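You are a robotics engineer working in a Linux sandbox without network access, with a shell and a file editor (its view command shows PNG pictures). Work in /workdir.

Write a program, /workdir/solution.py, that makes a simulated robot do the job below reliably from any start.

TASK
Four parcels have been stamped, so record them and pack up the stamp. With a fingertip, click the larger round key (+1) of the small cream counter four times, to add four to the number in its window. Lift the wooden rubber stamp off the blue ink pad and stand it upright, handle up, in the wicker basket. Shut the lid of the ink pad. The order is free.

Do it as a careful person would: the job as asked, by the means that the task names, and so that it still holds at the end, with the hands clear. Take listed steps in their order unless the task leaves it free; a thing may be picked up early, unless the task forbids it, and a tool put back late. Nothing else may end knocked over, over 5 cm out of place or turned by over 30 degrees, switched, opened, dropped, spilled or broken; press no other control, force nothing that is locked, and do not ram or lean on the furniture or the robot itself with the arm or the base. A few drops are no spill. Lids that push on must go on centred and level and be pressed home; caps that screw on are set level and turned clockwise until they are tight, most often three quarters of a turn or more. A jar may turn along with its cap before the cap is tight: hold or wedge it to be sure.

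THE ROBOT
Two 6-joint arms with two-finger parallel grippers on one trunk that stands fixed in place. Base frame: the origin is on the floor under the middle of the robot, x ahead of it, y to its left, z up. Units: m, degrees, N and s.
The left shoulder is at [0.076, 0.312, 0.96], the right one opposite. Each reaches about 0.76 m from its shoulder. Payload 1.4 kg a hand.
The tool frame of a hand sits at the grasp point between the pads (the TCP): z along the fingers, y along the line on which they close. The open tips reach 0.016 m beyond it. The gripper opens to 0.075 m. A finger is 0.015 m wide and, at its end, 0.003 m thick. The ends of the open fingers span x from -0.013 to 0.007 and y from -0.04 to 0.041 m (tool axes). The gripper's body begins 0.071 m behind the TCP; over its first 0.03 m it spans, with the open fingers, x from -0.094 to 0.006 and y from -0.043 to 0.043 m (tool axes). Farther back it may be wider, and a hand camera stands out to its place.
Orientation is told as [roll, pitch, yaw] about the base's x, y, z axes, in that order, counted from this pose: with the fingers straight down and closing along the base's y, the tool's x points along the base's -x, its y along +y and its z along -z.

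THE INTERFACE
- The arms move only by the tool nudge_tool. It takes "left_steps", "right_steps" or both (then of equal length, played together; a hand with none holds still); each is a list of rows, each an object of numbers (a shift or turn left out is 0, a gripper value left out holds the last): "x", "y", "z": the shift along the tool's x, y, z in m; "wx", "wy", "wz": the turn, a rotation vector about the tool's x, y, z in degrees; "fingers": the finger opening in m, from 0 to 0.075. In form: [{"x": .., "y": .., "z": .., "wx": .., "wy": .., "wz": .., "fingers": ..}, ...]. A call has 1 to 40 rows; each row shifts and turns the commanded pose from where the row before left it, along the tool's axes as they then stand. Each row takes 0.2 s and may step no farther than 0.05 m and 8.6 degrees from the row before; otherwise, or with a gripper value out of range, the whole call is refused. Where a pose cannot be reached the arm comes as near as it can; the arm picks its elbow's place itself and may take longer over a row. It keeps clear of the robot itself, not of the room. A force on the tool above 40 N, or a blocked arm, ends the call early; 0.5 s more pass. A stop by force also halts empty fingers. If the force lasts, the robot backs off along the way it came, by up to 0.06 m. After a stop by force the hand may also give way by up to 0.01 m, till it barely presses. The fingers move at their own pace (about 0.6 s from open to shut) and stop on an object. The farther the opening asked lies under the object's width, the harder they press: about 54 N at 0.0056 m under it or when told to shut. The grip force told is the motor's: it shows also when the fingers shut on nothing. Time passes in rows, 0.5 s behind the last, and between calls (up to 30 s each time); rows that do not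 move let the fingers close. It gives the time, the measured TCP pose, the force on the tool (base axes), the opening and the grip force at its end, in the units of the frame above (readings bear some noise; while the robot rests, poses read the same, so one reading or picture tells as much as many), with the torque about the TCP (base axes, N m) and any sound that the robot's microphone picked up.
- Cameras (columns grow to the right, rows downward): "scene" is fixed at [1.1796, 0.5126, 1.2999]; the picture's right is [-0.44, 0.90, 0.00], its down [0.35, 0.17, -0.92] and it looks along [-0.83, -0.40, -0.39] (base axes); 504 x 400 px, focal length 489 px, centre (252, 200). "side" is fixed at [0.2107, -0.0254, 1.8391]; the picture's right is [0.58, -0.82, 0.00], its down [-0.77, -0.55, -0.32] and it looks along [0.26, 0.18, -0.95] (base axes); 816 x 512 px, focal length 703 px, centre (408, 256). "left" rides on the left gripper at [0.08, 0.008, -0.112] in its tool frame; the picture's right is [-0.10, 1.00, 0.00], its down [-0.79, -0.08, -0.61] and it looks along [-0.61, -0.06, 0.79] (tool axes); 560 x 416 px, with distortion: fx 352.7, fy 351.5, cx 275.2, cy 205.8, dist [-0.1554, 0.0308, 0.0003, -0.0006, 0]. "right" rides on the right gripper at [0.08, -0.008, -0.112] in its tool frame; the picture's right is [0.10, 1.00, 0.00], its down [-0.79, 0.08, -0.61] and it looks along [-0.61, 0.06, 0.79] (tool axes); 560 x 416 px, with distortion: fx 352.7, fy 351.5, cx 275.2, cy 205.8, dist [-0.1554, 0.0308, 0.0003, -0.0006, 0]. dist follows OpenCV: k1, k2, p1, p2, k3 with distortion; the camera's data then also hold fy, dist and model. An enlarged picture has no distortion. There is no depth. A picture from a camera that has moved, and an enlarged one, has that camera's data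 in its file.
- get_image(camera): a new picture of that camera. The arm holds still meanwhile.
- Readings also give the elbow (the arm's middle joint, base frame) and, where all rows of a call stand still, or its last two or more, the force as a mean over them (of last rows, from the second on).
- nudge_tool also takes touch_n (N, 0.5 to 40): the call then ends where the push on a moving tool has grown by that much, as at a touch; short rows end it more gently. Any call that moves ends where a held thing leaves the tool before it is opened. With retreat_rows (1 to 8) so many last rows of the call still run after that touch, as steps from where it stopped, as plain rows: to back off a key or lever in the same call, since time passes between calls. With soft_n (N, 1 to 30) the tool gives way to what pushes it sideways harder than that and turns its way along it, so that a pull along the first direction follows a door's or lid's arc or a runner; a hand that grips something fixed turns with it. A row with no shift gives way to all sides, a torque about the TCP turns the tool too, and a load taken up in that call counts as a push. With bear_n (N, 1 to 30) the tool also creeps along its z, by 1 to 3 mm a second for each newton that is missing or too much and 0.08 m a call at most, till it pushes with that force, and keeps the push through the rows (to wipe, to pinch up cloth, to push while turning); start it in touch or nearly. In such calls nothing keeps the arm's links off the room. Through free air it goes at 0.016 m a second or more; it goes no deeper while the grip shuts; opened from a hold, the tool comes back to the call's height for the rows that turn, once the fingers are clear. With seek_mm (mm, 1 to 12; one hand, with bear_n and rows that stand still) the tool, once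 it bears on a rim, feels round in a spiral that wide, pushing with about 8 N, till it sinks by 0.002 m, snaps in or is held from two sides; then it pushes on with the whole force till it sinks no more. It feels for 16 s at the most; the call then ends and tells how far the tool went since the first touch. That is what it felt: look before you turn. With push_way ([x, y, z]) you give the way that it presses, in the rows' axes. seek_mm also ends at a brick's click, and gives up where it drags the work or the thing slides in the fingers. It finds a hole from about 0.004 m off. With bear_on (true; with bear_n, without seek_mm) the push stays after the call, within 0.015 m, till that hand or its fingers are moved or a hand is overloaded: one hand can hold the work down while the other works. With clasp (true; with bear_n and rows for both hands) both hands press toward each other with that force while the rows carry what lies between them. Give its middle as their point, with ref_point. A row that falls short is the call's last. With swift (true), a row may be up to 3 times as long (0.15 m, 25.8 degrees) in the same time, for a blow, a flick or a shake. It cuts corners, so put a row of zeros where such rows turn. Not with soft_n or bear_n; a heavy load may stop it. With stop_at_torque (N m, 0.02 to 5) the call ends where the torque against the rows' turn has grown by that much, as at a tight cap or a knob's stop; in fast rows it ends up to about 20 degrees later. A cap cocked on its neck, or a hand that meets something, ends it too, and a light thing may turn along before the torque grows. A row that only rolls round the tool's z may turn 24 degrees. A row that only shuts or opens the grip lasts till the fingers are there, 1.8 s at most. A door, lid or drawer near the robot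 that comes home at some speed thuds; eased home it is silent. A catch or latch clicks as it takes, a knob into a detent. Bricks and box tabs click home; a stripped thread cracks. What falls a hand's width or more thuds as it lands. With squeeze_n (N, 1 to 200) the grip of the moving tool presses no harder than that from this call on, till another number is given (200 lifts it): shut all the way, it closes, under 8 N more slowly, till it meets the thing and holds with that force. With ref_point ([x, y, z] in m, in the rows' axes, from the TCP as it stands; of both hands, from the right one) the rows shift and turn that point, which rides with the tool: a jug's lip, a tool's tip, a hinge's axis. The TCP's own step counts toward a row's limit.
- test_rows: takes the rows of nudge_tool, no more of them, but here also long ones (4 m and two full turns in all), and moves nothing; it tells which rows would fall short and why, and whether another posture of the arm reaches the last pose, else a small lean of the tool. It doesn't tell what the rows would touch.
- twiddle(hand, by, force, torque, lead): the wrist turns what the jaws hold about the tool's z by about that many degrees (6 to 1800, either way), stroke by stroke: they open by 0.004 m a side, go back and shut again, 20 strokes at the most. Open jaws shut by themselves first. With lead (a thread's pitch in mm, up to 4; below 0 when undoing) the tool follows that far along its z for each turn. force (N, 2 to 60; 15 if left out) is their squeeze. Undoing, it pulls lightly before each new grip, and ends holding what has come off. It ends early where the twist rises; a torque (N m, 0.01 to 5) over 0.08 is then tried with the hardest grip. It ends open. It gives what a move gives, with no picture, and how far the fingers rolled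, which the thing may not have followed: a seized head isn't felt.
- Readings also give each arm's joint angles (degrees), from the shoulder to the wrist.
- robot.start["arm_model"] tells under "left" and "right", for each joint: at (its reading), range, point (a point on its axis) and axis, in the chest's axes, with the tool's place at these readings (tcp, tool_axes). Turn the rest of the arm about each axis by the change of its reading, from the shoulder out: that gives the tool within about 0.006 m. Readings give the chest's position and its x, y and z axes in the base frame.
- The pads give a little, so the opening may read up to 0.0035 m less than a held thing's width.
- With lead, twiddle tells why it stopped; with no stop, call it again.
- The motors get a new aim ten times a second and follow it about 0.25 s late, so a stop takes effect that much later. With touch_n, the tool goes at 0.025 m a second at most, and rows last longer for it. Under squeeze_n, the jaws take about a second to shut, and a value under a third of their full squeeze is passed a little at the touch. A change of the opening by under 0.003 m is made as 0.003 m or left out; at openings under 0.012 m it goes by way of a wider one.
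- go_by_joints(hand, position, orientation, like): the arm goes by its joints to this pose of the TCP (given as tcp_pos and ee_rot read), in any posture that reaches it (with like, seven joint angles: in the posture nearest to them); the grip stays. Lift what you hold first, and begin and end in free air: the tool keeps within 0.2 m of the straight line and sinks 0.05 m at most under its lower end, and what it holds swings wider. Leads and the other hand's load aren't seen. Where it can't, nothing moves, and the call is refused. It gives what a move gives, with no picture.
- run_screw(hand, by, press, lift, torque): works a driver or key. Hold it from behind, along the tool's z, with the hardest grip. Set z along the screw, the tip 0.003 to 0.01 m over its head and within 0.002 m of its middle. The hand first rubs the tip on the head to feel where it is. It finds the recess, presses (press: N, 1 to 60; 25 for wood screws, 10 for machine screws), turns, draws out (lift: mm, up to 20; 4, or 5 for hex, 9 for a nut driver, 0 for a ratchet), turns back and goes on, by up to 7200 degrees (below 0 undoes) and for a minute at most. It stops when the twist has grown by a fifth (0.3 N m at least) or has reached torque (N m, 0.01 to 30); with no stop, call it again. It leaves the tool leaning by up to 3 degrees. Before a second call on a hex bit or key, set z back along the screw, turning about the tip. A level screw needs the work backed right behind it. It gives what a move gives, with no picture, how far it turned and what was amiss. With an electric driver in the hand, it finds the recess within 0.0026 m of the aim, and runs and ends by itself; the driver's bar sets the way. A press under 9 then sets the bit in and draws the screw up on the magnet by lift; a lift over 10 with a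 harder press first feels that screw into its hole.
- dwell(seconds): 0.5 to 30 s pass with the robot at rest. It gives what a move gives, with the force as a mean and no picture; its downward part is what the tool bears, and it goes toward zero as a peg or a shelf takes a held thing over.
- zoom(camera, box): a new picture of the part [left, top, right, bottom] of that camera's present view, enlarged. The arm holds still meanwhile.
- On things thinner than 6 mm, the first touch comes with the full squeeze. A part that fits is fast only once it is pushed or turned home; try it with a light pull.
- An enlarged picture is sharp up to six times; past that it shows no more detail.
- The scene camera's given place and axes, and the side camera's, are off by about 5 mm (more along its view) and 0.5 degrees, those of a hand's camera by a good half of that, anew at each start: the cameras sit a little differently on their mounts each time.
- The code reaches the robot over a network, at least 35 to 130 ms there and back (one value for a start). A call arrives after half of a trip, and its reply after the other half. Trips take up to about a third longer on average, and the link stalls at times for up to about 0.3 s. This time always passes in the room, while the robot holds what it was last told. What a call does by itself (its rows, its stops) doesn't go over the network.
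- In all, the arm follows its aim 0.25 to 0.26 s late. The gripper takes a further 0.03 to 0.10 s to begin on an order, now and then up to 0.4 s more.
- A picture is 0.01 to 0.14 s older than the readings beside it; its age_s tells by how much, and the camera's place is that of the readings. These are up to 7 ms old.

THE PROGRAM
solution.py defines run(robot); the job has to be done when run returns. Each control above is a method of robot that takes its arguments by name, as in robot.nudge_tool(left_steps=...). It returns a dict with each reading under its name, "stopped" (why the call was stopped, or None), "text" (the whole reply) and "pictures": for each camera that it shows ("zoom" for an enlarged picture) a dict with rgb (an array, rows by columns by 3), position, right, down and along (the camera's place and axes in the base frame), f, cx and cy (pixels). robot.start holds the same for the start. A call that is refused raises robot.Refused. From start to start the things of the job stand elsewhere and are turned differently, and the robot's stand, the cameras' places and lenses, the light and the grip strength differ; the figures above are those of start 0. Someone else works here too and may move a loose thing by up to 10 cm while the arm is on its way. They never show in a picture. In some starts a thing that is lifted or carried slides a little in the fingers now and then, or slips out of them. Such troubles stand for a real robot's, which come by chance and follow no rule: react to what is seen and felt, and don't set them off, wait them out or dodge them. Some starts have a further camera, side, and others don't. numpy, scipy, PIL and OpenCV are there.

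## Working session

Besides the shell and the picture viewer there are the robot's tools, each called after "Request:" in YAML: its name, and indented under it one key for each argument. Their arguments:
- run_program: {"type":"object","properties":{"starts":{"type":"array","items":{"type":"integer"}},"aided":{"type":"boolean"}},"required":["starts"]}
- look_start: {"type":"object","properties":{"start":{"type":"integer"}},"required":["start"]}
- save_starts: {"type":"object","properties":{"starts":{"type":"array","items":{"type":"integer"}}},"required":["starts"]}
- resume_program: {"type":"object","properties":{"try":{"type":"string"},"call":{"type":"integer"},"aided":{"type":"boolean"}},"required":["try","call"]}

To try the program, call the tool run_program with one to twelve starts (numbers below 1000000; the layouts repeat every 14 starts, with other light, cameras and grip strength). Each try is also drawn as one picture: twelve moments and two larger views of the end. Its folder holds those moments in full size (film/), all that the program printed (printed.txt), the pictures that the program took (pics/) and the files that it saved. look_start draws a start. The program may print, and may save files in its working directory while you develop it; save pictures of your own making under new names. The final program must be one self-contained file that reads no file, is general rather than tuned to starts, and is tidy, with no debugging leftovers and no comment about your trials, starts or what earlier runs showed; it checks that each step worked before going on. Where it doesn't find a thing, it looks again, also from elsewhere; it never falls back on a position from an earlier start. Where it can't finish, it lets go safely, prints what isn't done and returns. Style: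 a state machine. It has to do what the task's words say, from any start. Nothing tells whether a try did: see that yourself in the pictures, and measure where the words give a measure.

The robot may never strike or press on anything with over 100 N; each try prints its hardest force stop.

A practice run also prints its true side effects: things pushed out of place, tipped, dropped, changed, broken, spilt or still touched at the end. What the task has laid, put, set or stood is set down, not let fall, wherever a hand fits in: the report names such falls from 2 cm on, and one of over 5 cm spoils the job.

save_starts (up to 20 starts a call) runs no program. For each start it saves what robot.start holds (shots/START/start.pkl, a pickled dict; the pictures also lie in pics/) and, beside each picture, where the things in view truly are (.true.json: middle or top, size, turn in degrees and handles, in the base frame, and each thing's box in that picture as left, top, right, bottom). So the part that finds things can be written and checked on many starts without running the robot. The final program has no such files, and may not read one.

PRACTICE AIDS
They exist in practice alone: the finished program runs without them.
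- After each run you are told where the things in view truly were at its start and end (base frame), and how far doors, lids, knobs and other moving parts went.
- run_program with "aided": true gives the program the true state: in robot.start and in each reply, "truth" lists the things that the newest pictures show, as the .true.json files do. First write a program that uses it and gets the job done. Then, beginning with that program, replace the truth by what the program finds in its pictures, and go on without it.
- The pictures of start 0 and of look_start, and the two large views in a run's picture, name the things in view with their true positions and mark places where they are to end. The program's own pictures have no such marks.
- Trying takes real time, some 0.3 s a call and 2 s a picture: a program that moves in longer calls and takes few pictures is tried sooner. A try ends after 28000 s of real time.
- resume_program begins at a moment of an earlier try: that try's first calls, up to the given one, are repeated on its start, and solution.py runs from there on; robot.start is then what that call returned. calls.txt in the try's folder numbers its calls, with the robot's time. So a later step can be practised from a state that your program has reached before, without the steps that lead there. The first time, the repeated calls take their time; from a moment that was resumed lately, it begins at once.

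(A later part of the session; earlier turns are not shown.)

```bash
cd /workdir && ls && wc -l src/*.py && cat src/a_base.py src/b_arm.py
```

```text
__pycache__
dev
pics
runs
shots
solution.py
src
start0
tmp
  112 src/a_base.py
  175 src/b_arm.py
  151 src/c_room.py
  220 src/d_view.py
  251 src/e_find.py
   36 src/f_read.py
   87 src/g_plan.py
  426 src/h_job.py
 1458 total
"""Click the counter four times, stand the stamp in the basket and shut the ink pad.

The readings of the arms are some millimetres and degrees off, so every thing is first
found roughly in wide pictures and then measured against the fingertips in close pictures
of the hand that is to touch it. Units: metres and degrees.
"""
import contextlib
import itertools
from dataclasses import dataclass, replace
from enum import Enum, auto

import cv2
import numpy as np
from scipy import ndimage
from scipy.spatial.transform import Rotation

UP = np.array([0.0, 0.0, 1.0])
TABLE = 0.78


class Trouble(Exception):
    """A step has not worked; the state machine decides what follows."""


class Missing(Trouble):
    """A thing has been looked for everywhere in vain."""


# ---------------------------------------------------------------- geometry

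def turn(axes, degrees):
    return Rotation.from_euler(axes, degrees, degrees=True).as_matrix()


def unit(v):
    return v / np.maximum(np.linalg.norm(v, axis=-1, keepdims=True), 1e-12)


def wrap(degrees, period=360.0):
    return (degrees + period / 2) % period - period / 2


def tool_axes(roll, pitch, yaw):
    return turn("xyz", [roll, pitch, yaw]) @ np.diag([-1.0, 1.0, -1.0])


def leaning(tilt, yaw):
    """Tool axes with level jaws and the fingers leaning by tilt from straight down towards yaw."""
    return tool_axes(0, -tilt, yaw)


@dataclass
class Pose:
    """A frame: its origin and its axes (columns) in the base frame."""
    p: np.ndarray
    R: np.ndarray

    @staticmethod
    def flat(x, y, yaw, z=TABLE):
        return Pose(np.array([x, y, z], float), turn("z", yaw))

    @property
    def yaw(self):
        return np.degrees(np.arctan2(self.R[1, 0], self.R[0, 0]))

    def out(self, points):
        return np.asarray(points, float) @ self.R.T + self.p

    def into(self, points):
        return (np.asarray(points, float) - self.p) @ self.R

    def shifted(self, by):
        return Pose(self.p + by, self.R)

    def towards(self, other, share):
        twist = Rotation.from_matrix(self.R.T @ other.R).as_rotvec()
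        return Pose(self.p + share * (other.p - self.p),
                    self.R @ Rotation.from_rotvec(share * twist).as_matrix())

    def angle_to(self, other):
        return np.degrees(Rotation.from_matrix(self.R.T @ other.R).magnitude())

    def __matmul__(self, other):
        return Pose(self.out(other.p), self.R @ other.R)

    def inverse(self):
        return Pose(-self.p @ self.R, self.R.T)


ORIGIN = Pose(np.zeros(3), np.eye(3))


def varied(pose, x, pivot):
    """The pose shifted by x[:3] and turned about the pivot by x[3:6] (degrees, base axes)."""
    R = Rotation.from_rotvec(x[3:6], degrees=True).as_matrix()
    return Pose(pivot + R @ (pose.p - pivot) + x[:3], R @ pose.R)


def holding(R, point, at):
    """The tool pose with axes R that has this point of the tool at that place."""
    return Pose(at - R @ point, R)


def camera_of(picture):
    axes = np.column_stack([picture[key] for key in ("right", "down", "along")])
    return Pose(np.array(picture["position"], float), Rotation.from_matrix(axes).as_matrix())


def grid(*lines):
    return np.array(list(itertools.product(*lines)), float)


# ---------------------------------------------------------------- arms

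OPEN = 0.075
JOINTS = [0, 1, 3, 4, 5, 6]
JOINT_LAG = np.array([0.2, 0.6, 0.45, 0.5, 0.3, 0.35])  # how far friction keeps each joint behind its aim
LEAST_ELBOW = 18.0


class Arm:
    """One arm: its kinematics, where its tool is and where it was last told to go.

    All poses are the tool's true ones, as far as the hand's pictures have shown the readings' error.
    """

    def __init__(self, robot, side):
        self.robot, self.side = robot, side
        model = robot.start["arm_model"][side]
        chest = Pose(np.array(robot.start["chest position"]), np.array(robot.start["chest axes"]).T)
        self.zero = np.array(model["at"])[JOINTS]
        self.points = chest.out(np.array(model["point"])[JOINTS])
        self.axes = unit(np.array(model["axis"])[JOINTS] @ chest.R.T)
        self.zero_pose = chest @ Pose(np.array(model["tcp"]), Rotation.from_matrix(model["tool_axes"]).as_matrix().T)
        self.limits = np.array(model["range"])[JOINTS] + [3.0, -3.0]
        self.limits[2, 0] = LEAST_ELBOW
        self.error = ORIGIN
        self.read(robot.start)
        self.aim = self.pose
        self.given_mount = self.mount = self.pose.inverse() @ camera_of(robot.start["pictures"][side])
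        self.mount_support = 0.0

    def read(self, reply):
        self.pose = Pose(np.array(reply[self.side + "_tcp_pos"]), tool_axes(*reply[self.side + "_ee_rot"])) @ self.error
        self.joints = np.array(reply[self.side + "_joint angles"])[JOINTS]
        self.gap = reply[self.side + "_finger_gap"]
        self.heard = str(reply.get("heard", ""))

    def correct(self, true_pose):
        """Take note that the tool truly stands at this pose."""
        change = self.pose.inverse() @ true_pose
        change = Pose(change.p, Rotation.from_matrix(change.R).as_matrix())
        self.pose, self.aim = self.pose @ change, self.aim @ change
        self.error, self.zero_pose = self.error @ change, self.zero_pose @ change

    def heading(self, point):
        """The direction in which this arm points when it reaches for the point."""
        dx, dy = point[:2] - self.points[0, :2]
        return np.degrees(np.arctan2(dy, dx))

    def forward(self, joints):
        """Tool places, tool axes and Jacobians (per radian) for rows of joint angles."""
        R = np.tile(np.eye(3), (len(joints), 1, 1))
        shift = np.zeros((len(joints), 3))
        lines = []
        for point, axis, angle in zip(self.points, self.axes, np.radians(joints - self.zero).T):
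            lines.append((R @ point + shift, R @ axis))
            R = R @ Rotation.from_rotvec(angle[:, None] * axis).as_matrix()
            shift = lines[-1][0] - R @ point
        p = R @ self.zero_pose.p + shift
        jacobian = np.stack([np.hstack([np.cross(axis, p - point), axis]) for point, axis in lines], axis=2)
        return p, R @ self.zero_pose.R, jacobian

    def solve(self, poses):
        """Joint angles for each pose, and whether they reach it."""
        goal_p, goal_R = np.array([t.p for t in poses]), np.array([t.R for t in poses])
        joints = np.tile(self.zero, (len(poses), 1))
        for _ in range(22):
            p, R, jacobian = self.forward(joints)
            miss = np.hstack([goal_p - p, Rotation.from_matrix(goal_R @ R.transpose(0, 2, 1)).as_rotvec()])
            back = jacobian.transpose(0, 2, 1)
            step = np.degrees(np.linalg.solve(back @ jacobian + 1e-5 * np.eye(6), back @ miss[..., None])[..., 0])
            step /= np.maximum(1.0, np.abs(step).max(axis=1, keepdims=True) / 15)
            joints = np.clip(joints + step, *self.limits.T)
        return joints, np.linalg.norm(miss * [1, 1, 1, 0.1, 0.1, 0.1], axis=1) < 5e-4

    def reaches(self, poses, elbow=LEAST_ELBOW):
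        joints, reached = self.solve(poses)
        return reached & (joints[:, 2] >= elbow)

    def row(self, start, goal):
        """The row from start to goal, in the 0.1 mm and 0.01 degrees that the robot takes, and where it truly leads."""
        change = self.error @ start.inverse() @ goal @ self.error.inverse()
        shift, twist = change.p.round(4), Rotation.from_matrix(change.R).as_rotvec(degrees=True).round(2)
        change = Pose(shift, Rotation.from_rotvec(twist, degrees=True).as_matrix())
        return (dict(zip(("x", "y", "z", "wx", "wy", "wz"), map(float, (*shift, *twist)))),
                start @ self.error.inverse() @ change @ self.error)

    def follow(self, poses, step=0.03, fingers=None, **options):
        """Go through the poses in straight lines, by so many metres a row."""
        rows, last = [], self.aim
        for first, pose in zip([self.aim] + poses, poses):
            count = int(max(1, np.ceil(np.linalg.norm(pose.p - first.p) / step), np.ceil(first.angle_to(pose) / 6)))
            for i in range(count):
                row, last = self.row(last, first.towards(pose, (i + 1) / count))
                rows.append((row if fingers is None else dict(row, fingers=fingers), last))
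        for i in range(0, len(rows), 40):
            part = rows[i:i + 40]
            reply = self.robot.nudge_tool(**{self.side + "_steps": [row for row, _ in part]}, **options)
            self.read(reply)
            self.aim = part[-1][1]
            if reply["stopped"] or "out of reach" in reply["text"]:
                self.aim = self.pose
                raise Trouble(f"the {self.side} hand did not get there: {reply['stopped'] or 'out of reach'}")

    def go(self, pose, **options):
        self.follow([pose], **options)

    def set_fingers(self, opening, **options):
        self.follow([self.aim], fingers=opening, **options)

    def offset(self, a, b):
        """The joint turns (degrees) that lead from pose a to the near pose b."""
        jacobian = self.forward(self.joints[None])[2][0]
        change = np.hstack([b.p - a.p, Rotation.from_matrix(b.R @ a.R.T).as_rotvec()])
        return np.degrees(np.linalg.solve(jacobian, change))

    def led(self, pose, joints, lead):
        """The pose that lies so many degrees of each joint ahead of this one."""
        change = self.forward(joints[None])[2][0] @ np.radians(lead)
        return Pose(pose.p + change[:3], Rotation.from_rotvec(change[3:]).as_matrix() @ pose.R)

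    def ahead(self, poses):
        """Aims that make the arm pass through these poses in spite of its friction."""
        joints, reached = self.solve(poses)
        if not reached.all():
            raise Trouble(f"a pose lies out of the {self.side} hand's reach")
        turns = np.diff(np.vstack([self.joints, joints]), axis=0)
        return [self.led(pose, q, JOINT_LAG * np.clip(change / 0.2, -1, 1))
                for pose, q, change in zip(poses, joints, turns)]

    def settle(self, pose, within=0.0015, step=0.02):
        """Bring the tool's reading to the pose, making up for the friction of each joint."""
        self.follow(self.ahead([self.pose.towards(pose, 0.7), pose])[1:], step=step)
        for _ in range(4):
            if np.linalg.norm(self.pose.p - pose.p) < within:
                break
            missing, push = self.offset(self.pose, pose), self.offset(self.pose, self.aim)
            way = np.sign(missing)
            lead = way * np.clip(way * push, 0.7 * JOINT_LAG, 2.5 * JOINT_LAG)
            self.go(self.led(pose, self.joints, np.where(np.abs(missing) > 0.06, lead, 0.7 * push)), step=step)

    def bear_down(self, press):
        """Go down in short steps until something holds the tool back by so many metres."""
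        lag = self.pose.p[2] - self.aim.p[2]
        for _ in range(9):
            self.go(self.aim.shifted(-0.005 * UP), step=0.0025)
            if self.pose.p[2] - self.aim.p[2] > lag + press:
                return
        raise Trouble(f"the {self.side} hand meets nothing beneath it")

    def swing(self, start, goal):
        """Poses from start to goal along which all joints turn evenly, so that each can be reached."""
        joints, reached = self.solve([start, goal])
        if not reached[1]:
            raise Trouble(f"a pose lies out of the {self.side} hand's reach")
        count = 2 + int(np.abs(joints[1] - joints[0]).max() / 4)
        places, axes, _ = self.forward(np.linspace(*joints, count))
        return [Pose(p, R) for p, R in zip(places[1:-1], axes[1:-1])] + [goal]

    def leant(self, poses, elbow=35.0):
        """The first of the poses that can be reached with the elbow bent that far."""
        reached = self.reaches(poses, elbow)
        if not reached.any():
            raise Trouble(f"a place lies out of the {self.side} hand's reach")
        return poses[reached.argmax()]

    def pointing(self, point, target, tilt=15, elbow=35.0):
        """The pose, leaning by tilt or as much more as it must, that has this point of the tool at the target."""
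        yaw = self.heading(target)
        return self.leant([holding(leaning(lean, yaw), point, target) for lean in np.arange(tilt, 66, 2.5)], elbow)

    def moved_to(self, pose, place):
        """The pose taken to another place, leaning farther where it must."""
        return self.leant([Pose(place, pose.R @ turn("y", -more)) for more in np.arange(0, 41, 2.5)], 25.0)
```

```bash
cd /workdir && cat src/c_room.py src/d_view.py
```

```text
# ---------------------------------------------------------------- the things' shapes
# Each thing's frame has its origin in the middle of its underside.
# A shape is a list of convex parts, each an array of corner points.

COUNTER_HALF = np.array([0.040, 0.028, 0.010])       # x points from the keys to the window
KEY, KEY_RADIUS = np.array([-0.018, 0.008, 0.021]), 0.0104
ZERO_KEY, ZERO_KEY_RADIUS = np.array([-0.024, -0.0157, 0.021]), 0.0056
WINDOW = np.array([0.024, 0.0, 0.019])
PAD_HALF = np.array([0.035, 0.055, 0.006])           # x points to the hinge
HINGE = np.array([0.036, 0.0, 0.009])
LID_LENGTH, LID_THICK, LID_OPEN = 0.071, 0.0098, 105.0
BLOCK_HALF = np.array([0.016, 0.031, 0.010])         # the stamp's foot
KNOB, KNOB_RADIUS = np.array([0.0, 0.0, 0.061]), 0.016  # the widest part of its handle
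BASKET_HEIGHT, BASKET_FLOOR = 0.100, 0.008
BASKET_FOOT, BASKET_RIM = np.array([0.093, 0.063]), np.array([0.110, 0.080])
BASKET_CORNER, BASKET_WALL = 0.035, 0.014

TIP = np.array([0.002, 0.0, 0.016])                  # where the shut fingers touch things
GRIP = np.array([-0.005, 0.0, -0.005])               # where the fingers hold the knob
WRIST = np.array([0.0, 0.0, -0.075])                 # the point about which the readings' error turns the tool


def ring(radius, height, middle=(0.0, 0.0), count=24):
    angles = np.arange(count) * 2 * np.pi / count
    return np.column_stack([middle[0] + radius * np.cos(angles), middle[1] + radius * np.sin(angles),
                            np.full(count, height)])


def revolved(*profile, middle=(0.0, 0.0)):
    return np.vstack([ring(radius, height, middle) for radius, height in profile])


def rounded_box(middle, half, radius):
    ways = unit(grid((0, 1), (0, 1), (0, 1))[1:])
    corners = grid((-1, 1), (-1, 1), (-1, 1))
    return (middle + corners[:, None] * (np.asarray(half) - radius + radius * ways)).reshape(-1, 3)


def oblong(half, radius, height):
    return np.vstack([ring(radius, height, corner * (half - radius)) for corner in grid((-1, 1), (-1, 1))])


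def placed(pose, parts):
    return [pose.out(part) for part in parts]


def lid_frame(angle):
    """The lid's frame on the pad: x from the hinge to the free edge, z out through its inside."""
    return Pose(HINGE, turn("y", angle - 180))


COUNTER_SHAPE = [rounded_box([0, 0, 0.009], COUNTER_HALF, 0.0068)] + [
    revolved((radius, 0.019), (radius, key[2]), middle=key)
    for key, radius in ((KEY, KEY_RADIUS), (ZERO_KEY, ZERO_KEY_RADIUS))]
TRAY_SHAPE = [rounded_box([0, 0, 0.0047], [0.0335, 0.0548, 0.0047], 0.0025)]
LID_SHAPE = [rounded_box([0.0358, 0, -0.005], [0.0349, 0.0545, 0.0048], 0.0028)]
STAMP_SHAPE = [rounded_box([0, 0, 0.0105], [0.016, 0.0313, 0.0083], 0.004),
               revolved((0.0075, 0.018), (0.0081, 0.046)),
               revolved((0.0083, 0.040), (0.0162, 0.0587), (0.0152, 0.0706), (0.0062, 0.0788))]
STAMP_COVER = [rounded_box(UP * BLOCK_HALF, BLOCK_HALF + 0.004, 0.001),
               revolved((0.012, 0.02), (0.02, 0.055), (0.02, 0.082))]
BASKET_SHAPE = [np.vstack([oblong(BASKET_FOOT, 0.023, 0.002), oblong(BASKET_RIM - 0.0015, 0.034, 0.093),
                           oblong(BASKET_RIM - 0.0065, 0.029, 0.098)])]
BASKET_MOUTH = oblong(BASKET_RIM - BASKET_WALL, 0.02, 0.098)


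def pad_shape(lid):
    frame, ends = lid_frame(lid), (-0.052, 0.052)
    joint = np.vstack([grid([0.033], ends, (0.002, 0.009)), frame.out(grid([0.002], ends, (-0.001, -0.009)))])
    return TRAY_SHAPE + placed(frame, LID_SHAPE) + [joint]


def finger_shapes(gap, sections=2):
    """The two fingers from their tips back, through so many cross-sections."""
    cuts = [grid((-0.0069, 0.0045), (0, 0.0025), [0.016]), grid((-0.0295, 0.0052), (0, 0.0073), [-0.014]),
            grid((-0.07, 0.007), (0, 0.034), [-0.06])]
    return [(np.vstack(cuts[:sections]) + [0, gap / 2, 0]) * [1, side, 1] for side in (-1, 1)]


def hand_shape(gap):
    return finger_shapes(gap, 3) + [grid((-0.09, 0.007), (-0.06, 0.06), (-0.058, -0.085))]


def box_distance(points, middle, half):
    beyond = np.abs(points - middle) - half
    return np.linalg.norm(np.maximum(beyond, 0), axis=-1) + np.minimum(beyond.max(axis=-1), 0)


def basket_distance(points):
    """Distance to the basket's wall from points in its frame."""
    share = np.clip(points[..., 2:] / BASKET_HEIGHT, 0, 1)
    half = BASKET_FOOT + share * (BASKET_RIM - BASKET_FOOT) - BASKET_CORNER
    aside = box_distance(points[..., :2], 0, half) - BASKET_CORNER + BASKET_WALL / 2
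    return np.hypot(aside, np.maximum(points[..., 2] - BASKET_HEIGHT + BASKET_WALL / 2, 0)) - BASKET_WALL / 2


def hand_balls(gap):
    """Balls (x, y, z, radius in the tool frame) that cover the fingers, the gripper and its camera."""
    finger = [(-0.002, 0.002, 0.011, 0.005), (-0.004, 0.003, -0.003, 0.008), (-0.008, 0.006, -0.022, 0.012),
              (-0.012, 0.010, -0.043, 0.017), (-0.012, 0.014, -0.062, 0.019), (-0.05, 0.010, -0.058, 0.018)]
    balls = [(x, side * (gap / 2 + y), z, r) for x, y, z, r in finger for side in (-1, 1)]
    balls += [(x, y, -0.088, 0.024) for x in (-0.016, -0.072) for y in (-0.024, 0.024)]
    return np.array(balls + [(-0.044, 0, -0.14, 0.036), (0.025, 0, -0.121, 0.01), (0.05, 0, -0.121, 0.01),
                             (0.087, 0, -0.121, 0.022)])


STAMP_BALLS = grid((-0.009, 0.009), (-0.024, 0, 0.024), [0.008], [0.008])


@dataclass
class Room:
    """Where the things are believed to stand."""
    counter: Pose = None
    pad: Pose = None
    lid: float = LID_OPEN
    stamp: Pose = None
    basket: Pose = None

    def ground(self, place):
        """The name of what a thing at this place stands on, and its height."""
        for name, half, height in (("basket", BASKET_FOOT, BASKET_FLOOR), ("pad", PAD_HALF[:2], 2 * PAD_HALF[2])):
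            if getattr(self, name) and (np.abs(getattr(self, name).into(place)[:2]) < half).all():
                return name, TABLE + height
        return "table", TABLE

    def standing(self, place, yaw):
        return Pose.flat(*place[:2], yaw, self.ground(place)[1])

    def distance(self, points, but=()):
        """Distance from the points to the nearest thing, leaving out those named."""
        lid_half = np.array([LID_LENGTH / 2, PAD_HALF[1], LID_THICK / 2])
        shapes = {
            "counter": lambda: box_distance(self.counter.into(points), UP * COUNTER_HALF, COUNTER_HALF),
            "pad": lambda: box_distance(self.pad.into(points), UP * PAD_HALF, PAD_HALF),
            "lid": lambda: box_distance((self.pad @ lid_frame(self.lid)).into(points), lid_half * [1, 0, -1], lid_half),
            "stamp": lambda: np.minimum(box_distance(self.stamp.into(points), UP * BLOCK_HALF, BLOCK_HALF),
                                        box_distance(self.stamp.into(points), UP * 0.04, UP * 0.023) - KNOB_RADIUS),
            "basket": lambda: basket_distance(self.basket.into(points)),
        }
        nearest = np.full(points.shape[:-1], np.inf) if "table" in but else points[..., 2] - TABLE
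        for name, shape in shapes.items():
            if name not in but and getattr(self, "pad" if name == "lid" else name) is not None:
                nearest = np.minimum(nearest, shape())
        return nearest

    def clearance(self, poses, balls, but=()):
        """For each pose, how far the balls that ride with it stay from the things."""
        points = np.array([pose.out(balls[:, :3]) for pose in poses])
        return (self.distance(points, but) - balls[:, 3]).min(axis=1)


# ---------------------------------------------------------------- pictures

@dataclass
class View:
    """A picture with its camera."""
    rgb: np.ndarray
    camera: Pose
    focal: np.ndarray
    centre: np.ndarray
    bend: np.ndarray
    arm: Arm = None              # that carries the camera
    hiders: list = ()            # shapes that stand before the thing looked at
    openings: list = ()          # shapes through which alone it shows

    @staticmethod
    def of(picture):
        return View(picture["rgb"].astype(np.float32), camera_of(picture),
                    np.array([picture["f"], picture.get("fy", picture["f"])]),
                    np.array([picture["cx"], picture["cy"]]) - 0.5, np.array(picture.get("dist", np.zeros(5)), float))

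    @property
    def size(self):
        return np.array(self.rgb.shape[1::-1])

    def riding(self, arm, hold=None):
        """This view as it is taken by the arm where it stands, with its hand and what that holds in the way."""
        hiders = hand_shape(arm.gap) + ([] if hold is None else placed(hold, STAMP_COVER))
        return replace(self, camera=arm.pose @ arm.mount, arm=arm, hiders=placed(arm.pose, hiders))

    def project(self, points):
        local = self.camera.into(points)
        flat = local[..., :2] / np.maximum(local[..., 2:], 0.01)
        square = np.minimum((flat ** 2).sum(axis=-1, keepdims=True), 2.0)
        return self.centre + self.focal * flat * (1 + self.bend[0] * square + self.bend[1] * square ** 2)

    def scale(self, point):
        """Pixels per metre at the point's distance."""
        return self.focal[0] / max(self.camera.into(point)[2], 0.05)

    def shows(self, pixels, margin=0.0):
        return ((pixels >= margin) & (pixels <= self.size - 1 - margin)).all(axis=-1)


def sample(image, pixels):
    """The image's values at a two-dimensional array of pixels."""
    return cv2.remap(image, pixels.astype(np.float32), None, cv2.INTER_LINEAR, borderMode=cv2.BORDER_REPLICATE)


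def blur(image, sigma):
    return cv2.GaussianBlur(image, (0, 0), max(sigma, 0.3))


def ramp(values, low, high):
    return np.clip((values - low) / (high - low), 0, 1)


def darkness(view):
    return -np.log(view.rgb.max(axis=2) + 40)


def paleness(view):
    """High on the cream counter, middling on wood and low on the counter's keys."""
    return np.log(blur(view.rgb[..., 2], 0.6) + 20)


def blueness(view, low, high):
    red, green, blue = cv2.split(blur(view.rgb, 0.7) + 8)
    return ramp(np.log(blue / np.maximum(red, green)), low, high)


def disc(radius):
    return cv2.getStructuringElement(cv2.MORPH_ELLIPSE, (2 * int(radius) + 3,) * 2)


def wicker(view, scale):
    """High where tan ridges and dark gaps alternate, at so many pixels per metre."""
    light = blur(np.log(view.rgb[..., 1] + 20), 0.0004 * scale)
    sigma = max(1.2, 0.003 * scale)
    rough = np.minimum(*(blur(cv2.morphologyEx(light, hat, disc(0.004 * scale)), sigma)
                         for hat in (cv2.MORPH_BLACKHAT, cv2.MORPH_TOPHAT)))
    red, green, blue = cv2.split(np.log(blur(view.rgb, sigma) + 10))
    tan = ramp(red - blue, 0.15, 0.35) * ramp((red - green) / np.maximum(red - blue, 0.05), 0.7, 0.55)
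    sharpness = float(np.clip(np.percentile(rough * tan, 98) / 0.36, 0.4, 1.1))
    return cv2.morphologyEx(ramp(rough / sharpness, 0.03, 0.1) * tan, cv2.MORPH_CLOSE, disc(0.005 * scale))


def plain_wood(view):
    red, green, blue = cv2.split(np.log(blur(view.rgb, 0.8) + 20))
    return (red - blue > 0.15) & (np.abs(green - blur(green, 2.5)) < 0.07) & ~mask_of(view, view.hiders)


def colours(view):
    """Brightness and two colour ratios, for edges whose two sides may be of any kind."""
    red, green, blue = cv2.split(np.log(blur(view.rgb, 0.7) + 25))
    return np.dstack([1.5 * green, 2 * (red - blue), 3 * (red - green)])


# ---------------------------------------------------------------- fitting outlines

def hull(view, part):
    """The indices of the part's corners that form its outline, and their pixels."""
    pixels = view.project(part).astype(np.float32)
    order = cv2.convexHull(pixels, returnPoints=False)[:, 0]
    return order, pixels[order]


def within(outline, pixels, margin=0.0):
    """Which pixels lie inside the convex outline grown by the margin."""
    along = unit(np.roll(outline, -1, axis=0) - outline)
    return ((((pixels[:, None] - outline) * along[:, ::-1]) @ [1, -1]) < margin).all(axis=1)


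def mask_of(view, parts, grow=0):
    mask = np.zeros(view.rgb.shape[:2], np.uint8)
    for part in parts:
        cv2.fillConvexPoly(mask, np.clip(hull(view, part)[1] * 8, -1e5, 1e5).astype(np.int32), 1, shift=3)
    return cv2.dilate(mask, np.ones((2 * grow + 1,) * 2, np.uint8)) > 0


def outline_points(view, parts, merged, spacing):
    """Points along the visible outline: weights on the stacked corners, outward normals and part numbers."""
    hulls = [hull(view, part) for part in parts]
    corners = np.vstack(parts)
    firsts = np.cumsum([0] + [len(part) for part in parts])
    weights, normals, numbers = [], [], []
    for number, (order, outline) in enumerate(hulls):
        sides = np.roll(outline, -1, axis=0) - outline
        ends = np.cumsum(np.append(0, np.linalg.norm(sides, axis=1)))
        at = np.interp(np.arange(0.5, ends[-1], max(spacing, ends[-1] / 400)), ends, np.arange(len(ends)))
        side = np.minimum(at.astype(int), len(order) - 1)
        mix = np.zeros((len(at), len(corners)))
        mix[np.arange(len(at)), firsts[number] + order[side]] = 1 - (at - side)
        mix[np.arange(len(at)), firsts[number] + np.roll(order, -1)[side]] += at - side
        pixels = view.project(mix @ corners)
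        seen = view.shows(pixels, 3)
        for other, (_, cover) in enumerate(hulls):
            if merged and other != number:
                seen &= ~within(cover, pixels, 1.0 if other < number else -0.5)
        for hider in view.hiders:
            seen &= ~within(hull(view, hider)[1], pixels, 5.0)
        for opening in view.openings:
            seen &= within(hull(view, opening)[1], pixels)
        weights.append(mix[seen])
        normals.append((unit(sides[side])[:, ::-1] * [1, -1])[seen])
        numbers.append(np.full(seen.sum(), number))
    return np.vstack(weights), np.vstack(normals), np.concatenate(numbers)


@dataclass
class Edges:
    """Matches outlines to a map of a picture that is higher inside them than outside."""
    view: View
    image: np.ndarray
    strong: float                # the step that counts as a full edge
    senses: tuple = None         # per part, for parts painted inside each other
    grain: float = 1.0           # how wide the map's edges are, in pixels

    def steps(self, pixels, across):
        """How strong the edge is at pixels[point, place]."""
        outside, inside = (sample(self.image, pixels - k * across[:, None]) for k in (-1, 1))
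        return (inside - outside) / self.strong

    def outline(self, shape, x, spread, spacing):
        """Pixels along the outline of shape(x), a grain's step across it at each, and how the parameters move them."""
        parts = shape(x)
        weights, normals, numbers = outline_points(self.view, parts, self.senses is None, spacing)
        normals = self.grain * normals * (1 if self.senses is None else np.array(self.senses)[numbers, None])
        pixels = self.view.project(weights @ np.vstack(parts))
        moves = [self.view.project(weights @ np.vstack(shape(x + way))) - pixels for way in np.diag(spread) / 100]
        return pixels, normals, 100 * np.stack(moves, axis=1)

    def search(self, shape, spread):
        """The parameters, out of many drawn from the spread, that lay the outline best on edges."""
        pixels, normals, moves = self.outline(shape, 0 * spread, spread, 6.0)
        if len(pixels) < 8:
            return 0 * spread
        random = np.random.default_rng(0)
        best, wander = np.zeros((40, len(spread))), np.linalg.norm(moves, axis=(1, 2)).mean() / self.grain
        for share in (1.0, 0.4, 0.2, 0.1, 0.05):
            tries = np.vstack([best, np.repeat(best, 40, axis=0) + share * random.normal(size=(1600, len(spread)))])
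            steps = self.steps(pixels[:, None] + tries @ moves, max(1.5, share * wander / 6) * normals)
            best = tries[np.argsort(0.004 * (tries ** 2).sum(axis=1) - np.clip(steps, -0.3, 1).mean(axis=0))[:40]]
        return best[0] * spread

    def fit(self, shape, spread):
        """Fit the parameters of shape(parameters), which are expected within about the spread from zero.

        Gives the parameters and the share of the outline that then lies on edges.
        """
        spread = np.asarray(spread, float)
        x = self.search(shape, spread)
        for reach in (7, 5, 4, 3):
            pixels, normals, moves = self.outline(shape, x, spread, 4.0)
            if len(pixels) < 12:
                return x, 0.0
            places = np.arange(-reach, reach + 0.1, 0.5)
            steps = self.steps(pixels[:, None] + places[:, None] * normals[:, None], 1.5 * normals)
            steps = ndimage.gaussian_filter1d(steps, 1.5, axis=1, mode="nearest")
            best = (np.tanh(steps / 3) * (1 - 0.5 * (places / reach) ** 2)).argmax(axis=1)
            peaks = steps[np.arange(len(best)), best]
            near = (np.maximum(steps - 0.6 * peaks[:, None], 0) + 1e-9) * (np.abs(places - places[best, None]) <= 2.5)
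            gaps, strengths = near @ places / near.sum(axis=1), np.clip(peaks, 0, 1)
            slopes = (moves * normals[:, None]).sum(axis=2) / self.grain ** 2
            change = np.zeros(len(x))
            for tolerance in np.maximum(reach * np.array([0.7, 0.4, 0.25, 0.2]), 0.8):
                trust = 0.2 * strengths ** 2 / (1 + ((gaps - slopes @ change) / tolerance) ** 2) ** 2 / tolerance ** 2
                change = np.linalg.solve(slopes.T @ (slopes * trust[:, None]) + np.eye(len(x)),
                                         slopes.T @ (trust * gaps) - x / spread)
            x = x + change * spread
        return x, np.mean(strengths * (np.abs(gaps - slopes @ change) < 1.6))


class SmoothEdges(Edges):
    """Matches the outline of a smooth thing before any background."""

    def steps(self, pixels, across):
        outside, inside, deeper = (sample(self.image, pixels - k * across[:, None]) for k in (-1, 1, 2.5))
        return (np.linalg.norm(inside - outside, axis=2) - np.linalg.norm(inside - deeper, axis=2)) / self.strong
```

```bash
cd /workdir && cat src/e_find.py
```

```text
# ---------------------------------------------------------------- finding the things

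REACHABLE = np.array([[0.25, -0.75], [0.80, 0.50]])  # the corners of the part of the table that is searched
WIDE = np.array([-0.07, 0.0, 0.225])                 # where a place lies in the tool frame for a wide look


def probes(*groups):
    """Rows of x, y, z and the value that a thing's map is expected to have there."""
    return np.vstack([np.column_stack([points, np.full(len(points), value)]) for points, value in groups])


def frame_points(half, heights, count):
    """Points round an upright rectangle."""
    points = grid(np.linspace(-half[0], half[0], count), np.linspace(-half[1], half[1], count), heights)
    return points[np.isclose(np.abs(points[:, :2]), half).any(axis=1)]


def scan(view, image, marks, step):
    """Poses on the table at which the image correlates best with a thing's probes."""
    rim = int(np.linalg.norm(marks[:, :2], axis=1).max() / step) + 1
    xs, ys = (np.arange(low - rim * step, high + rim * step, step) for low, high in REACHABLE.T)
    free = (~mask_of(view, view.hiders, 3)).astype(np.float32)
    ground = np.dstack([*np.meshgrid(xs, ys, indexing="ij"), np.full((len(xs), len(ys)), TABLE)])
    levels = {}
    for height in set(marks[:, 2]):
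        pixels = view.project(ground + height * UP)
        seen = sample(free, pixels) * view.shows(pixels)
        levels[height] = np.stack([seen, seen * sample(image, pixels), seen * sample(image, pixels) ** 2])
    yaws = np.arange(0, 360, 15)
    rows, columns = len(xs) - 2 * rim, len(ys) - 2 * rim
    scores = np.zeros((len(yaws), rows, columns), np.float32)
    for score, yaw in zip(scores, yaws):
        cells = np.round(marks[:, :3] @ turn("z", yaw)[:2].T / step).astype(int) + rim
        sums = {value: np.zeros((3, rows, columns), np.float32) for value in set(marks[:, 3])}
        for (i, j), (height, value) in zip(cells, marks[:, 2:]):
            sums[value] += levels[height][:, i:i + rows, j:j + columns]
        (count, total, squares), (due, product, _) = sum(sums.values()), sum(v * s for v, s in sums.items())
        count = count + 1e-3
        variance = np.maximum(squares - total ** 2 / count, 0) + 0.03 * len(marks)
        score[:] = (product - due * total / count) / np.sqrt(variance * marks[:, 3].var() * len(marks))
    peaks = np.argwhere((scores == ndimage.maximum_filter(scores, (3, 7, 7), mode="wrap")) & (scores > 0.25))
    peaks = sorted(peaks, key=lambda peak: -scores[tuple(peak)])[:4]
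    return [Pose.flat(xs[i + rim], ys[j + rim], yaws[k]) for k, i, j in peaks]


@dataclass
class Sighting:
    """A thing as fitted to one picture, and the motion that takes it to where the camera's pose made it seem."""
    pose: Pose
    support: float
    error: Pose
    lid: float


def best_of(sightings, enough):
    return max((seen for seen in sightings if seen.support > enough), key=lambda seen: seen.support, default=None)


class Finder:
    """Finds one thing that rests on a level surface in one picture."""
    step = 0.01                # of the scan
    middle = 0.02 * UP
    viewpoint = 0.11 * UP      # where the middle lies in the tool frame for a close look
    enough = 0.55              # the share of its outline that has to lie on edges
    sure = 0.78                # the share that ends a search
    height_spread, lean_spread, lid_spread = 0.004, 3.0, ()

    def __init__(self, view, room):
        self.view, self.room = view, room

    def fit(self, guess, shift=0.012, twist=5.0, lid=None, play=1.0):
        """Fit the thing's place and turn together with the camera's height and lean."""
        arm, middle = self.view.arm, guess.out(self.middle)
        pivot, lean = (arm.pose.out(WRIST), self.lean_spread) if arm else (self.view.camera.p, 0.4)

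        def sighting(x, support=0.0):
            error = varied(ORIGIN, [0, 0, *x[3:6], 0], pivot)
            eye, aim = error.into([self.view.camera.p, middle + [x[0], x[1], 0]])
            move = eye + (aim - eye) * (middle - eye)[2] / (aim - eye)[2] - middle
            return Sighting(varied(guess, [*move, 0, 0, x[2]], middle), support, error,
                            (self.room.lid if lid is None else lid) + sum(x[6:]))

        def shape(x):
            seen = sighting(x)
            return placed(seen.error @ seen.pose, self.shape(seen.lid))

        spread = [shift, shift, twist, play * self.height_spread, lean, lean, *self.lid_spread]
        return sighting(*self.edges.fit(shape, spread))

    def anywhere(self):
        guesses = scan(self.view, self.marks(), self.probes(), self.step)
        return [self.fit(guess, 1.5 * self.step, 9.0) for guess in guesses]

    def near(self, guess):
        """The fit near the guess, and one that allows for more play in the arm if that is clearly better."""
        tight, loose = self.fit(guess), self.fit(guess, play=3.0)
        return [loose if loose.support > tight.support + 0.05 else tight]

    def find(self, guess=None):
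        """The thing near the guess or, failing that, anywhere in the picture; None if it does not show."""
        found = [] if guess is None else self.near(guess)
        if not best_of(found, self.sure):
            found += self.anywhere()
        return best_of(found, self.enough)


class CounterFinder(Finder):
    step = 0.004

    def __init__(self, view, room):
        super().__init__(view, room)
        self.edges = Edges(view, paleness(view), 0.25, senses=(1, -1, -1))

    def shape(self, lid):
        return COUNTER_SHAPE

    def marks(self):
        red, green, blue = cv2.split(np.log(blur(self.view.rgb, 0.6) + 20))
        wood = (red - blue > 0.25) & (red - green > 0.05) & (red > np.median(red))
        level = np.median(blue[wood]) if wood.any() else np.median(blue)
        return ramp(blue - level, -0.05, 0.3) * ramp(red - blue, -0.15, -0.05)

    def probes(self):
        return probes(
            (np.vstack([ring(0.006, 0.02, KEY, 8), ring(0.002, 0.02, ZERO_KEY, 3)]), 0.0),
            (grid([WINDOW[0]], np.linspace(-0.01, 0.01, 5), [0.02]), 0.0),
            (np.vstack([grid((-0.001, 0.004, 0.009), np.linspace(-0.02, 0.02, 5), [0.02]), ring(0.015, 0.02, KEY, 8),
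                        grid((0.018, 0.026, 0.034), (-0.022, 0.022), [0.02])]), 1.0),
            (frame_points(COUNTER_HALF[:2] + 0.009, [0.02], 6), 0.0))


class PadFinder(Finder):
    step, middle, viewpoint = 0.008, 0.03 * UP, 0.14 * UP
    sure = 0.85
    lid_spread = (4.0,)

    def __init__(self, view, room):
        super().__init__(view, room)
        self.edges = Edges(view, blueness(view, -0.5, 0.45), 0.3)
        self.blue = blueness(view, 0.05, 0.35)

    def shape(self, lid):
        return pad_shape(lid)

    def fit(self, *guess, **spreads):
        """Blue that is left over where the lid can swing speaks against a fit."""
        seen = super().fit(*guess, **spreads)
        pose = seen.error @ seen.pose
        covered = mask_of(self.view, placed(pose, pad_shape(seen.lid)), 3)
        swept = mask_of(self.view, [pose.out(np.vstack(sum(map(pad_shape, np.linspace(0, LID_OPEN, 4)), [])))])
        return replace(seen, support=seen.support - 2 * self.blue[swept & ~covered].sum() / max(covered.sum(), 1))

    def near(self, guess):
        found = super().near(guess)
        if found[0].support < self.sure:
            found += [self.fit(guess, lid=lid, play=2.0) for lid in np.arange(0, 131, 10.0)]
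        return found

    def is_bare(self):
        """Whether all of the ink shows, with nothing on it."""
        ink = self.room.pad.out(grid(np.linspace(-0.025, 0.025, 6), np.linspace(-0.045, 0.045, 10), [2 * PAD_HALF[2]]))
        return sample(self.blue, self.view.project(ink)[None]).mean() > 0.9

    def marks(self):
        return self.blue

    def probes(self):
        lid, across = lid_frame(self.room.lid), np.linspace(-0.047, 0.047, 5)
        return probes(
            (grid((-0.027, 0, 0.027), (-0.047, -0.035, 0.035, 0.047), [0.008]), 1.0),
            (lid.out(grid((0.02, 0.04, 0.062), across, [-0.005])), 1.0),
            (frame_points(PAD_HALF[:2] + 0.012, [0.008], 5), 0.0),
            (lid.out(grid((0.04, 0.062), (-0.067, 0.067), [-0.005])), 0.0),
            (lid.out(grid([0.085], across, [-0.005])), 0.0))


class BasketFinder(Finder):
    step, middle, viewpoint = 0.012, 0.06 * UP, WIDE
    enough, sure = 0.58, 0.85
    height_spread = 0.0015

    def __init__(self, view, room):
        super().__init__(view, room)
        if view.arm and view.arm.error is not ORIGIN:    # a sharper outline has already shown the hand's lean
            self.lean_spread = 1.5
        scale = view.scale(room.basket.p + 0.06 * UP if room.basket else np.append(REACHABLE.mean(axis=0), TABLE))
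        self.edges = Edges(view, wicker(view, scale), 0.5, grain=max(1.3, 0.003 * scale))

    def shape(self, lid):
        return BASKET_SHAPE

    def marks(self):
        return self.edges.image

    def probes(self):
        return probes(
            (frame_points(BASKET_FOOT - 0.014, [0.01], 5), 1.0), (frame_points(BASKET_RIM - 0.018, [0.09], 6), 1.0),
            (frame_points(BASKET_FOOT + 0.02, [0.01], 5), 0.0), (frame_points(BASKET_RIM + 0.016, [0.09], 6), 0.0))


class StampFinder(Finder):
    step, middle, viewpoint = 0.04, 0.04 * UP, 0.12 * UP
    enough, sure = 0.62, 0.7

    def __init__(self, view, room):
        super().__init__(view, room)
        self.edges = SmoothEdges(view, colours(view), 0.15)
        self.wood = plain_wood(view)

    def shape(self, lid):
        return STAMP_SHAPE

    def fit(self, guess, *more, **spreads):
        """An outline counts only as far as plain wood fills it."""
        packed = self.room.ground(guess.p)[0] == "basket"
        self.edges.view = replace(self.view, openings=[self.room.basket.out(BASKET_MOUTH)] if packed else [])
        seen = super().fit(guess, *more, **spreads)
        inside = mask_of(self.view, placed(seen.error @ seen.pose, STAMP_SHAPE))
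        return replace(seen, support=seen.support * ramp(self.wood[inside].sum() / max(inside.sum(), 1), 0.3, 0.55))

    def anywhere(self):
        """Its wood is like the table's, so it is looked for by its outline alone, all round its last place."""
        view, room = self.view, self.room
        places = room.stamp.p + np.vstack([ring(k * self.step, 0, count=max(1, 6 * k)) for k in range(4)])
        found = [self.fit(room.standing(place, yaw), self.step / 2, 25.0)
                 for place in places[view.shows(view.project(places + self.middle), 20)] for yaw in (0, 90)]
        return [self.fit(room.standing(seen.pose.p, seen.pose.yaw)) for seen in found if seen.support > self.enough]

    def in_hand(self, hold):
        """How the stamp sits in the tool frame, fitted from how it sat before."""
        def moved(x):
            return varied(hold, [x[0], 0, *x[1:]], hold.out(KNOB))

        tool = self.view.arm.pose
        x, support = self.edges.fit(lambda x: placed(tool @ moved(x), STAMP_SHAPE), [0.003, 0.003, 3, 6, 4])
        return moved(x) if support > self.enough else None


FINDERS = {"counter": CounterFinder, "pad": PadFinder, "basket": BasketFinder, "stamp": StampFinder}


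def align_camera(view):
    """Find from the open fingertips where the hand's camera truly sits on its mount."""
    arm, given = view.arm, view.arm.given_mount
    stumps = np.array([(x, y, z) for x, z in ((0.001, -0.012), (-0.06, -0.05)) for y in (-0.07, 0.07)])
    edges = Edges(replace(view, camera=given, hiders=[stumps]), darkness(view), 0.35)
    shift, support = edges.fit(lambda x: [part - given.R @ x for part in finger_shapes(OPEN)], [0.002, 0.002, 0.005])
    if support > max(arm.mount_support, 0.5):
        arm.mount, arm.mount_support = given.shifted(given.R @ shift), support
```

```bash
cd /workdir && cat src/g_plan.py
```

```text
# ---------------------------------------------------------------- planning

GRIP_OPENING = 0.058
CARRY_HEIGHT = TABLE + 0.2       # of the tool, for the hanging stamp to clear the basket's rim
LID_UPRIGHT, LID_TIPPED = 78.0, 60.0


def backed(pose, distance):
    return pose.shifted(-distance * pose.R[:, 2])


def carried_balls(hold):
    return np.column_stack([hold.out(STAMP_BALLS[:, :3]), STAMP_BALLS[:, 3]])


def plan_set_down(arm, room, hold, spots):
    """The tool pose that stands the held stamp on the one of the spots with most room, and that room."""
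    ahead = -hold.inverse().R[:, 0]
    natural = arm.heading(spots[0]) - np.degrees(np.arctan2(ahead[1], ahead[0]))
    choices = [(spot, twist) for spot in spots for twist in (0, -15, 15, -30, 30)]
    poses = [Pose(spot, turn("z", natural + twist)) @ hold.inverse() for spot, twist in choices]
    bodies = (hand_balls(GRIP_OPENING), ["stamp"]), (carried_balls(hold), ["stamp", "table"])
    space = np.min([room.clearance([pose.shifted(UP * rise) for pose in poses], *body)
                    for rise in (0, 0.03, 0.06) for body in bodies], axis=0)
    space[~arm.reaches(poses, 28.0)] = -1.0
    costs = [0.05 * np.linalg.norm(spot - spots[0]) + 1e-4 * abs(twist) for spot, twist in choices]
    best = np.argmax(np.minimum(space, 0.035) - costs)
    return poses[best], space[best]


def basket_spots(basket):
    return basket.out(grid((0, -0.015, 0.015, -0.03, 0.03), (0, -0.01, 0.01), [BASKET_FLOOR]))


def plan_grip(arm, room):
    """A pose with the fingers round the stamp's knob from which the stamp can be stood in the basket."""
    knob, choices = room.stamp.out(KNOB), []
    for tilt in range(15, 55, 5):
        twists = np.array([0, -8, 8, -16, 16, -25, 25, -35, 35, -45, 45])
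        poses = [holding(leaning(tilt, arm.heading(knob) + twist), GRIP, knob) for twist in twists]
        space = room.clearance(poses, hand_balls(GRIP_OPENING), ["stamp"])
        space[~arm.reaches(poses, 30.0)] = -1.0
        best = np.argmax(np.minimum(space, 0.015) - 1e-4 * np.abs(twists))
        _, space_there = plan_set_down(arm, room, poses[best].inverse() @ room.stamp, basket_spots(room.basket))
        choices.append((min(space[best], 0.8 * space_there, 0.012), -tilt, poses[best]))
        if choices[-1][0] >= 0.012:
            break
    space, _, pose = max(choices, key=lambda choice: choice[:2])
    if space < 0:
        raise Trouble("there is no way for the hand from the stamp to the basket")
    return pose


def lid_stroke(room, tilt, yaw, across):
    """Poses that bring the shut fingers down behind the lid and then move it, and the angle at which they leave it.

    An upright lid shoves the pad away when it is borne down upon, so it is only tipped forward, in a rising stroke.
    """
    R = leaning(tilt, yaw)

    def touching(angle, depth):
        lid = room.pad @ lid_frame(angle)
        if angle > 90 - tilt:
            return holding(R, TIP + [0.003, 0, -depth], lid.out([LID_LENGTH, across, -LID_THICK]))
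        return holding(R, TIP, lid.out([LID_LENGTH - depth, across, -LID_THICK]))

    if room.lid > LID_UPRIGHT:
        end, depths, away = LID_TIPPED, (0.028, 0.012), room.pad.R[:, 0] / np.cos(np.radians(tilt))
    else:
        end, depths, away = 0.0, (0.018, 0.018), -(room.pad @ lid_frame(room.lid)).R[:, 2]
    stroke = [touching(*contact) for contact in zip(np.linspace(room.lid, end, 8), np.linspace(*depths, 8))]
    behind = stroke[0].shifted(0.015 * away)
    return [backed(behind, 0.035).shifted(0.02 * UP), behind] + stroke, end


def plan_lid(arms, room):
    """The arm, and the tilt, yaw and place along the hinge for its stroke, that need the least lean of the fingers."""
    choices = itertools.product(range(15, 65, 5), arms, (0, -0.02, 0.02, -0.035, 0.035), (0, -15, 15))
    for tilt, arm, across, twist in choices:
        way = tilt, arm.heading(room.pad.out(HINGE + [0, across, 0])) + twist, across
        path, _ = lid_stroke(room, *way)
        space = room.clearance(path, hand_balls(0), ["pad", "lid"]).min()
        if space > 0.012 and arm.reaches(path[:3] + path[-1:], 33.0).all():
            return arm, way
    raise Trouble("there is no way for a hand round the lid")
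```

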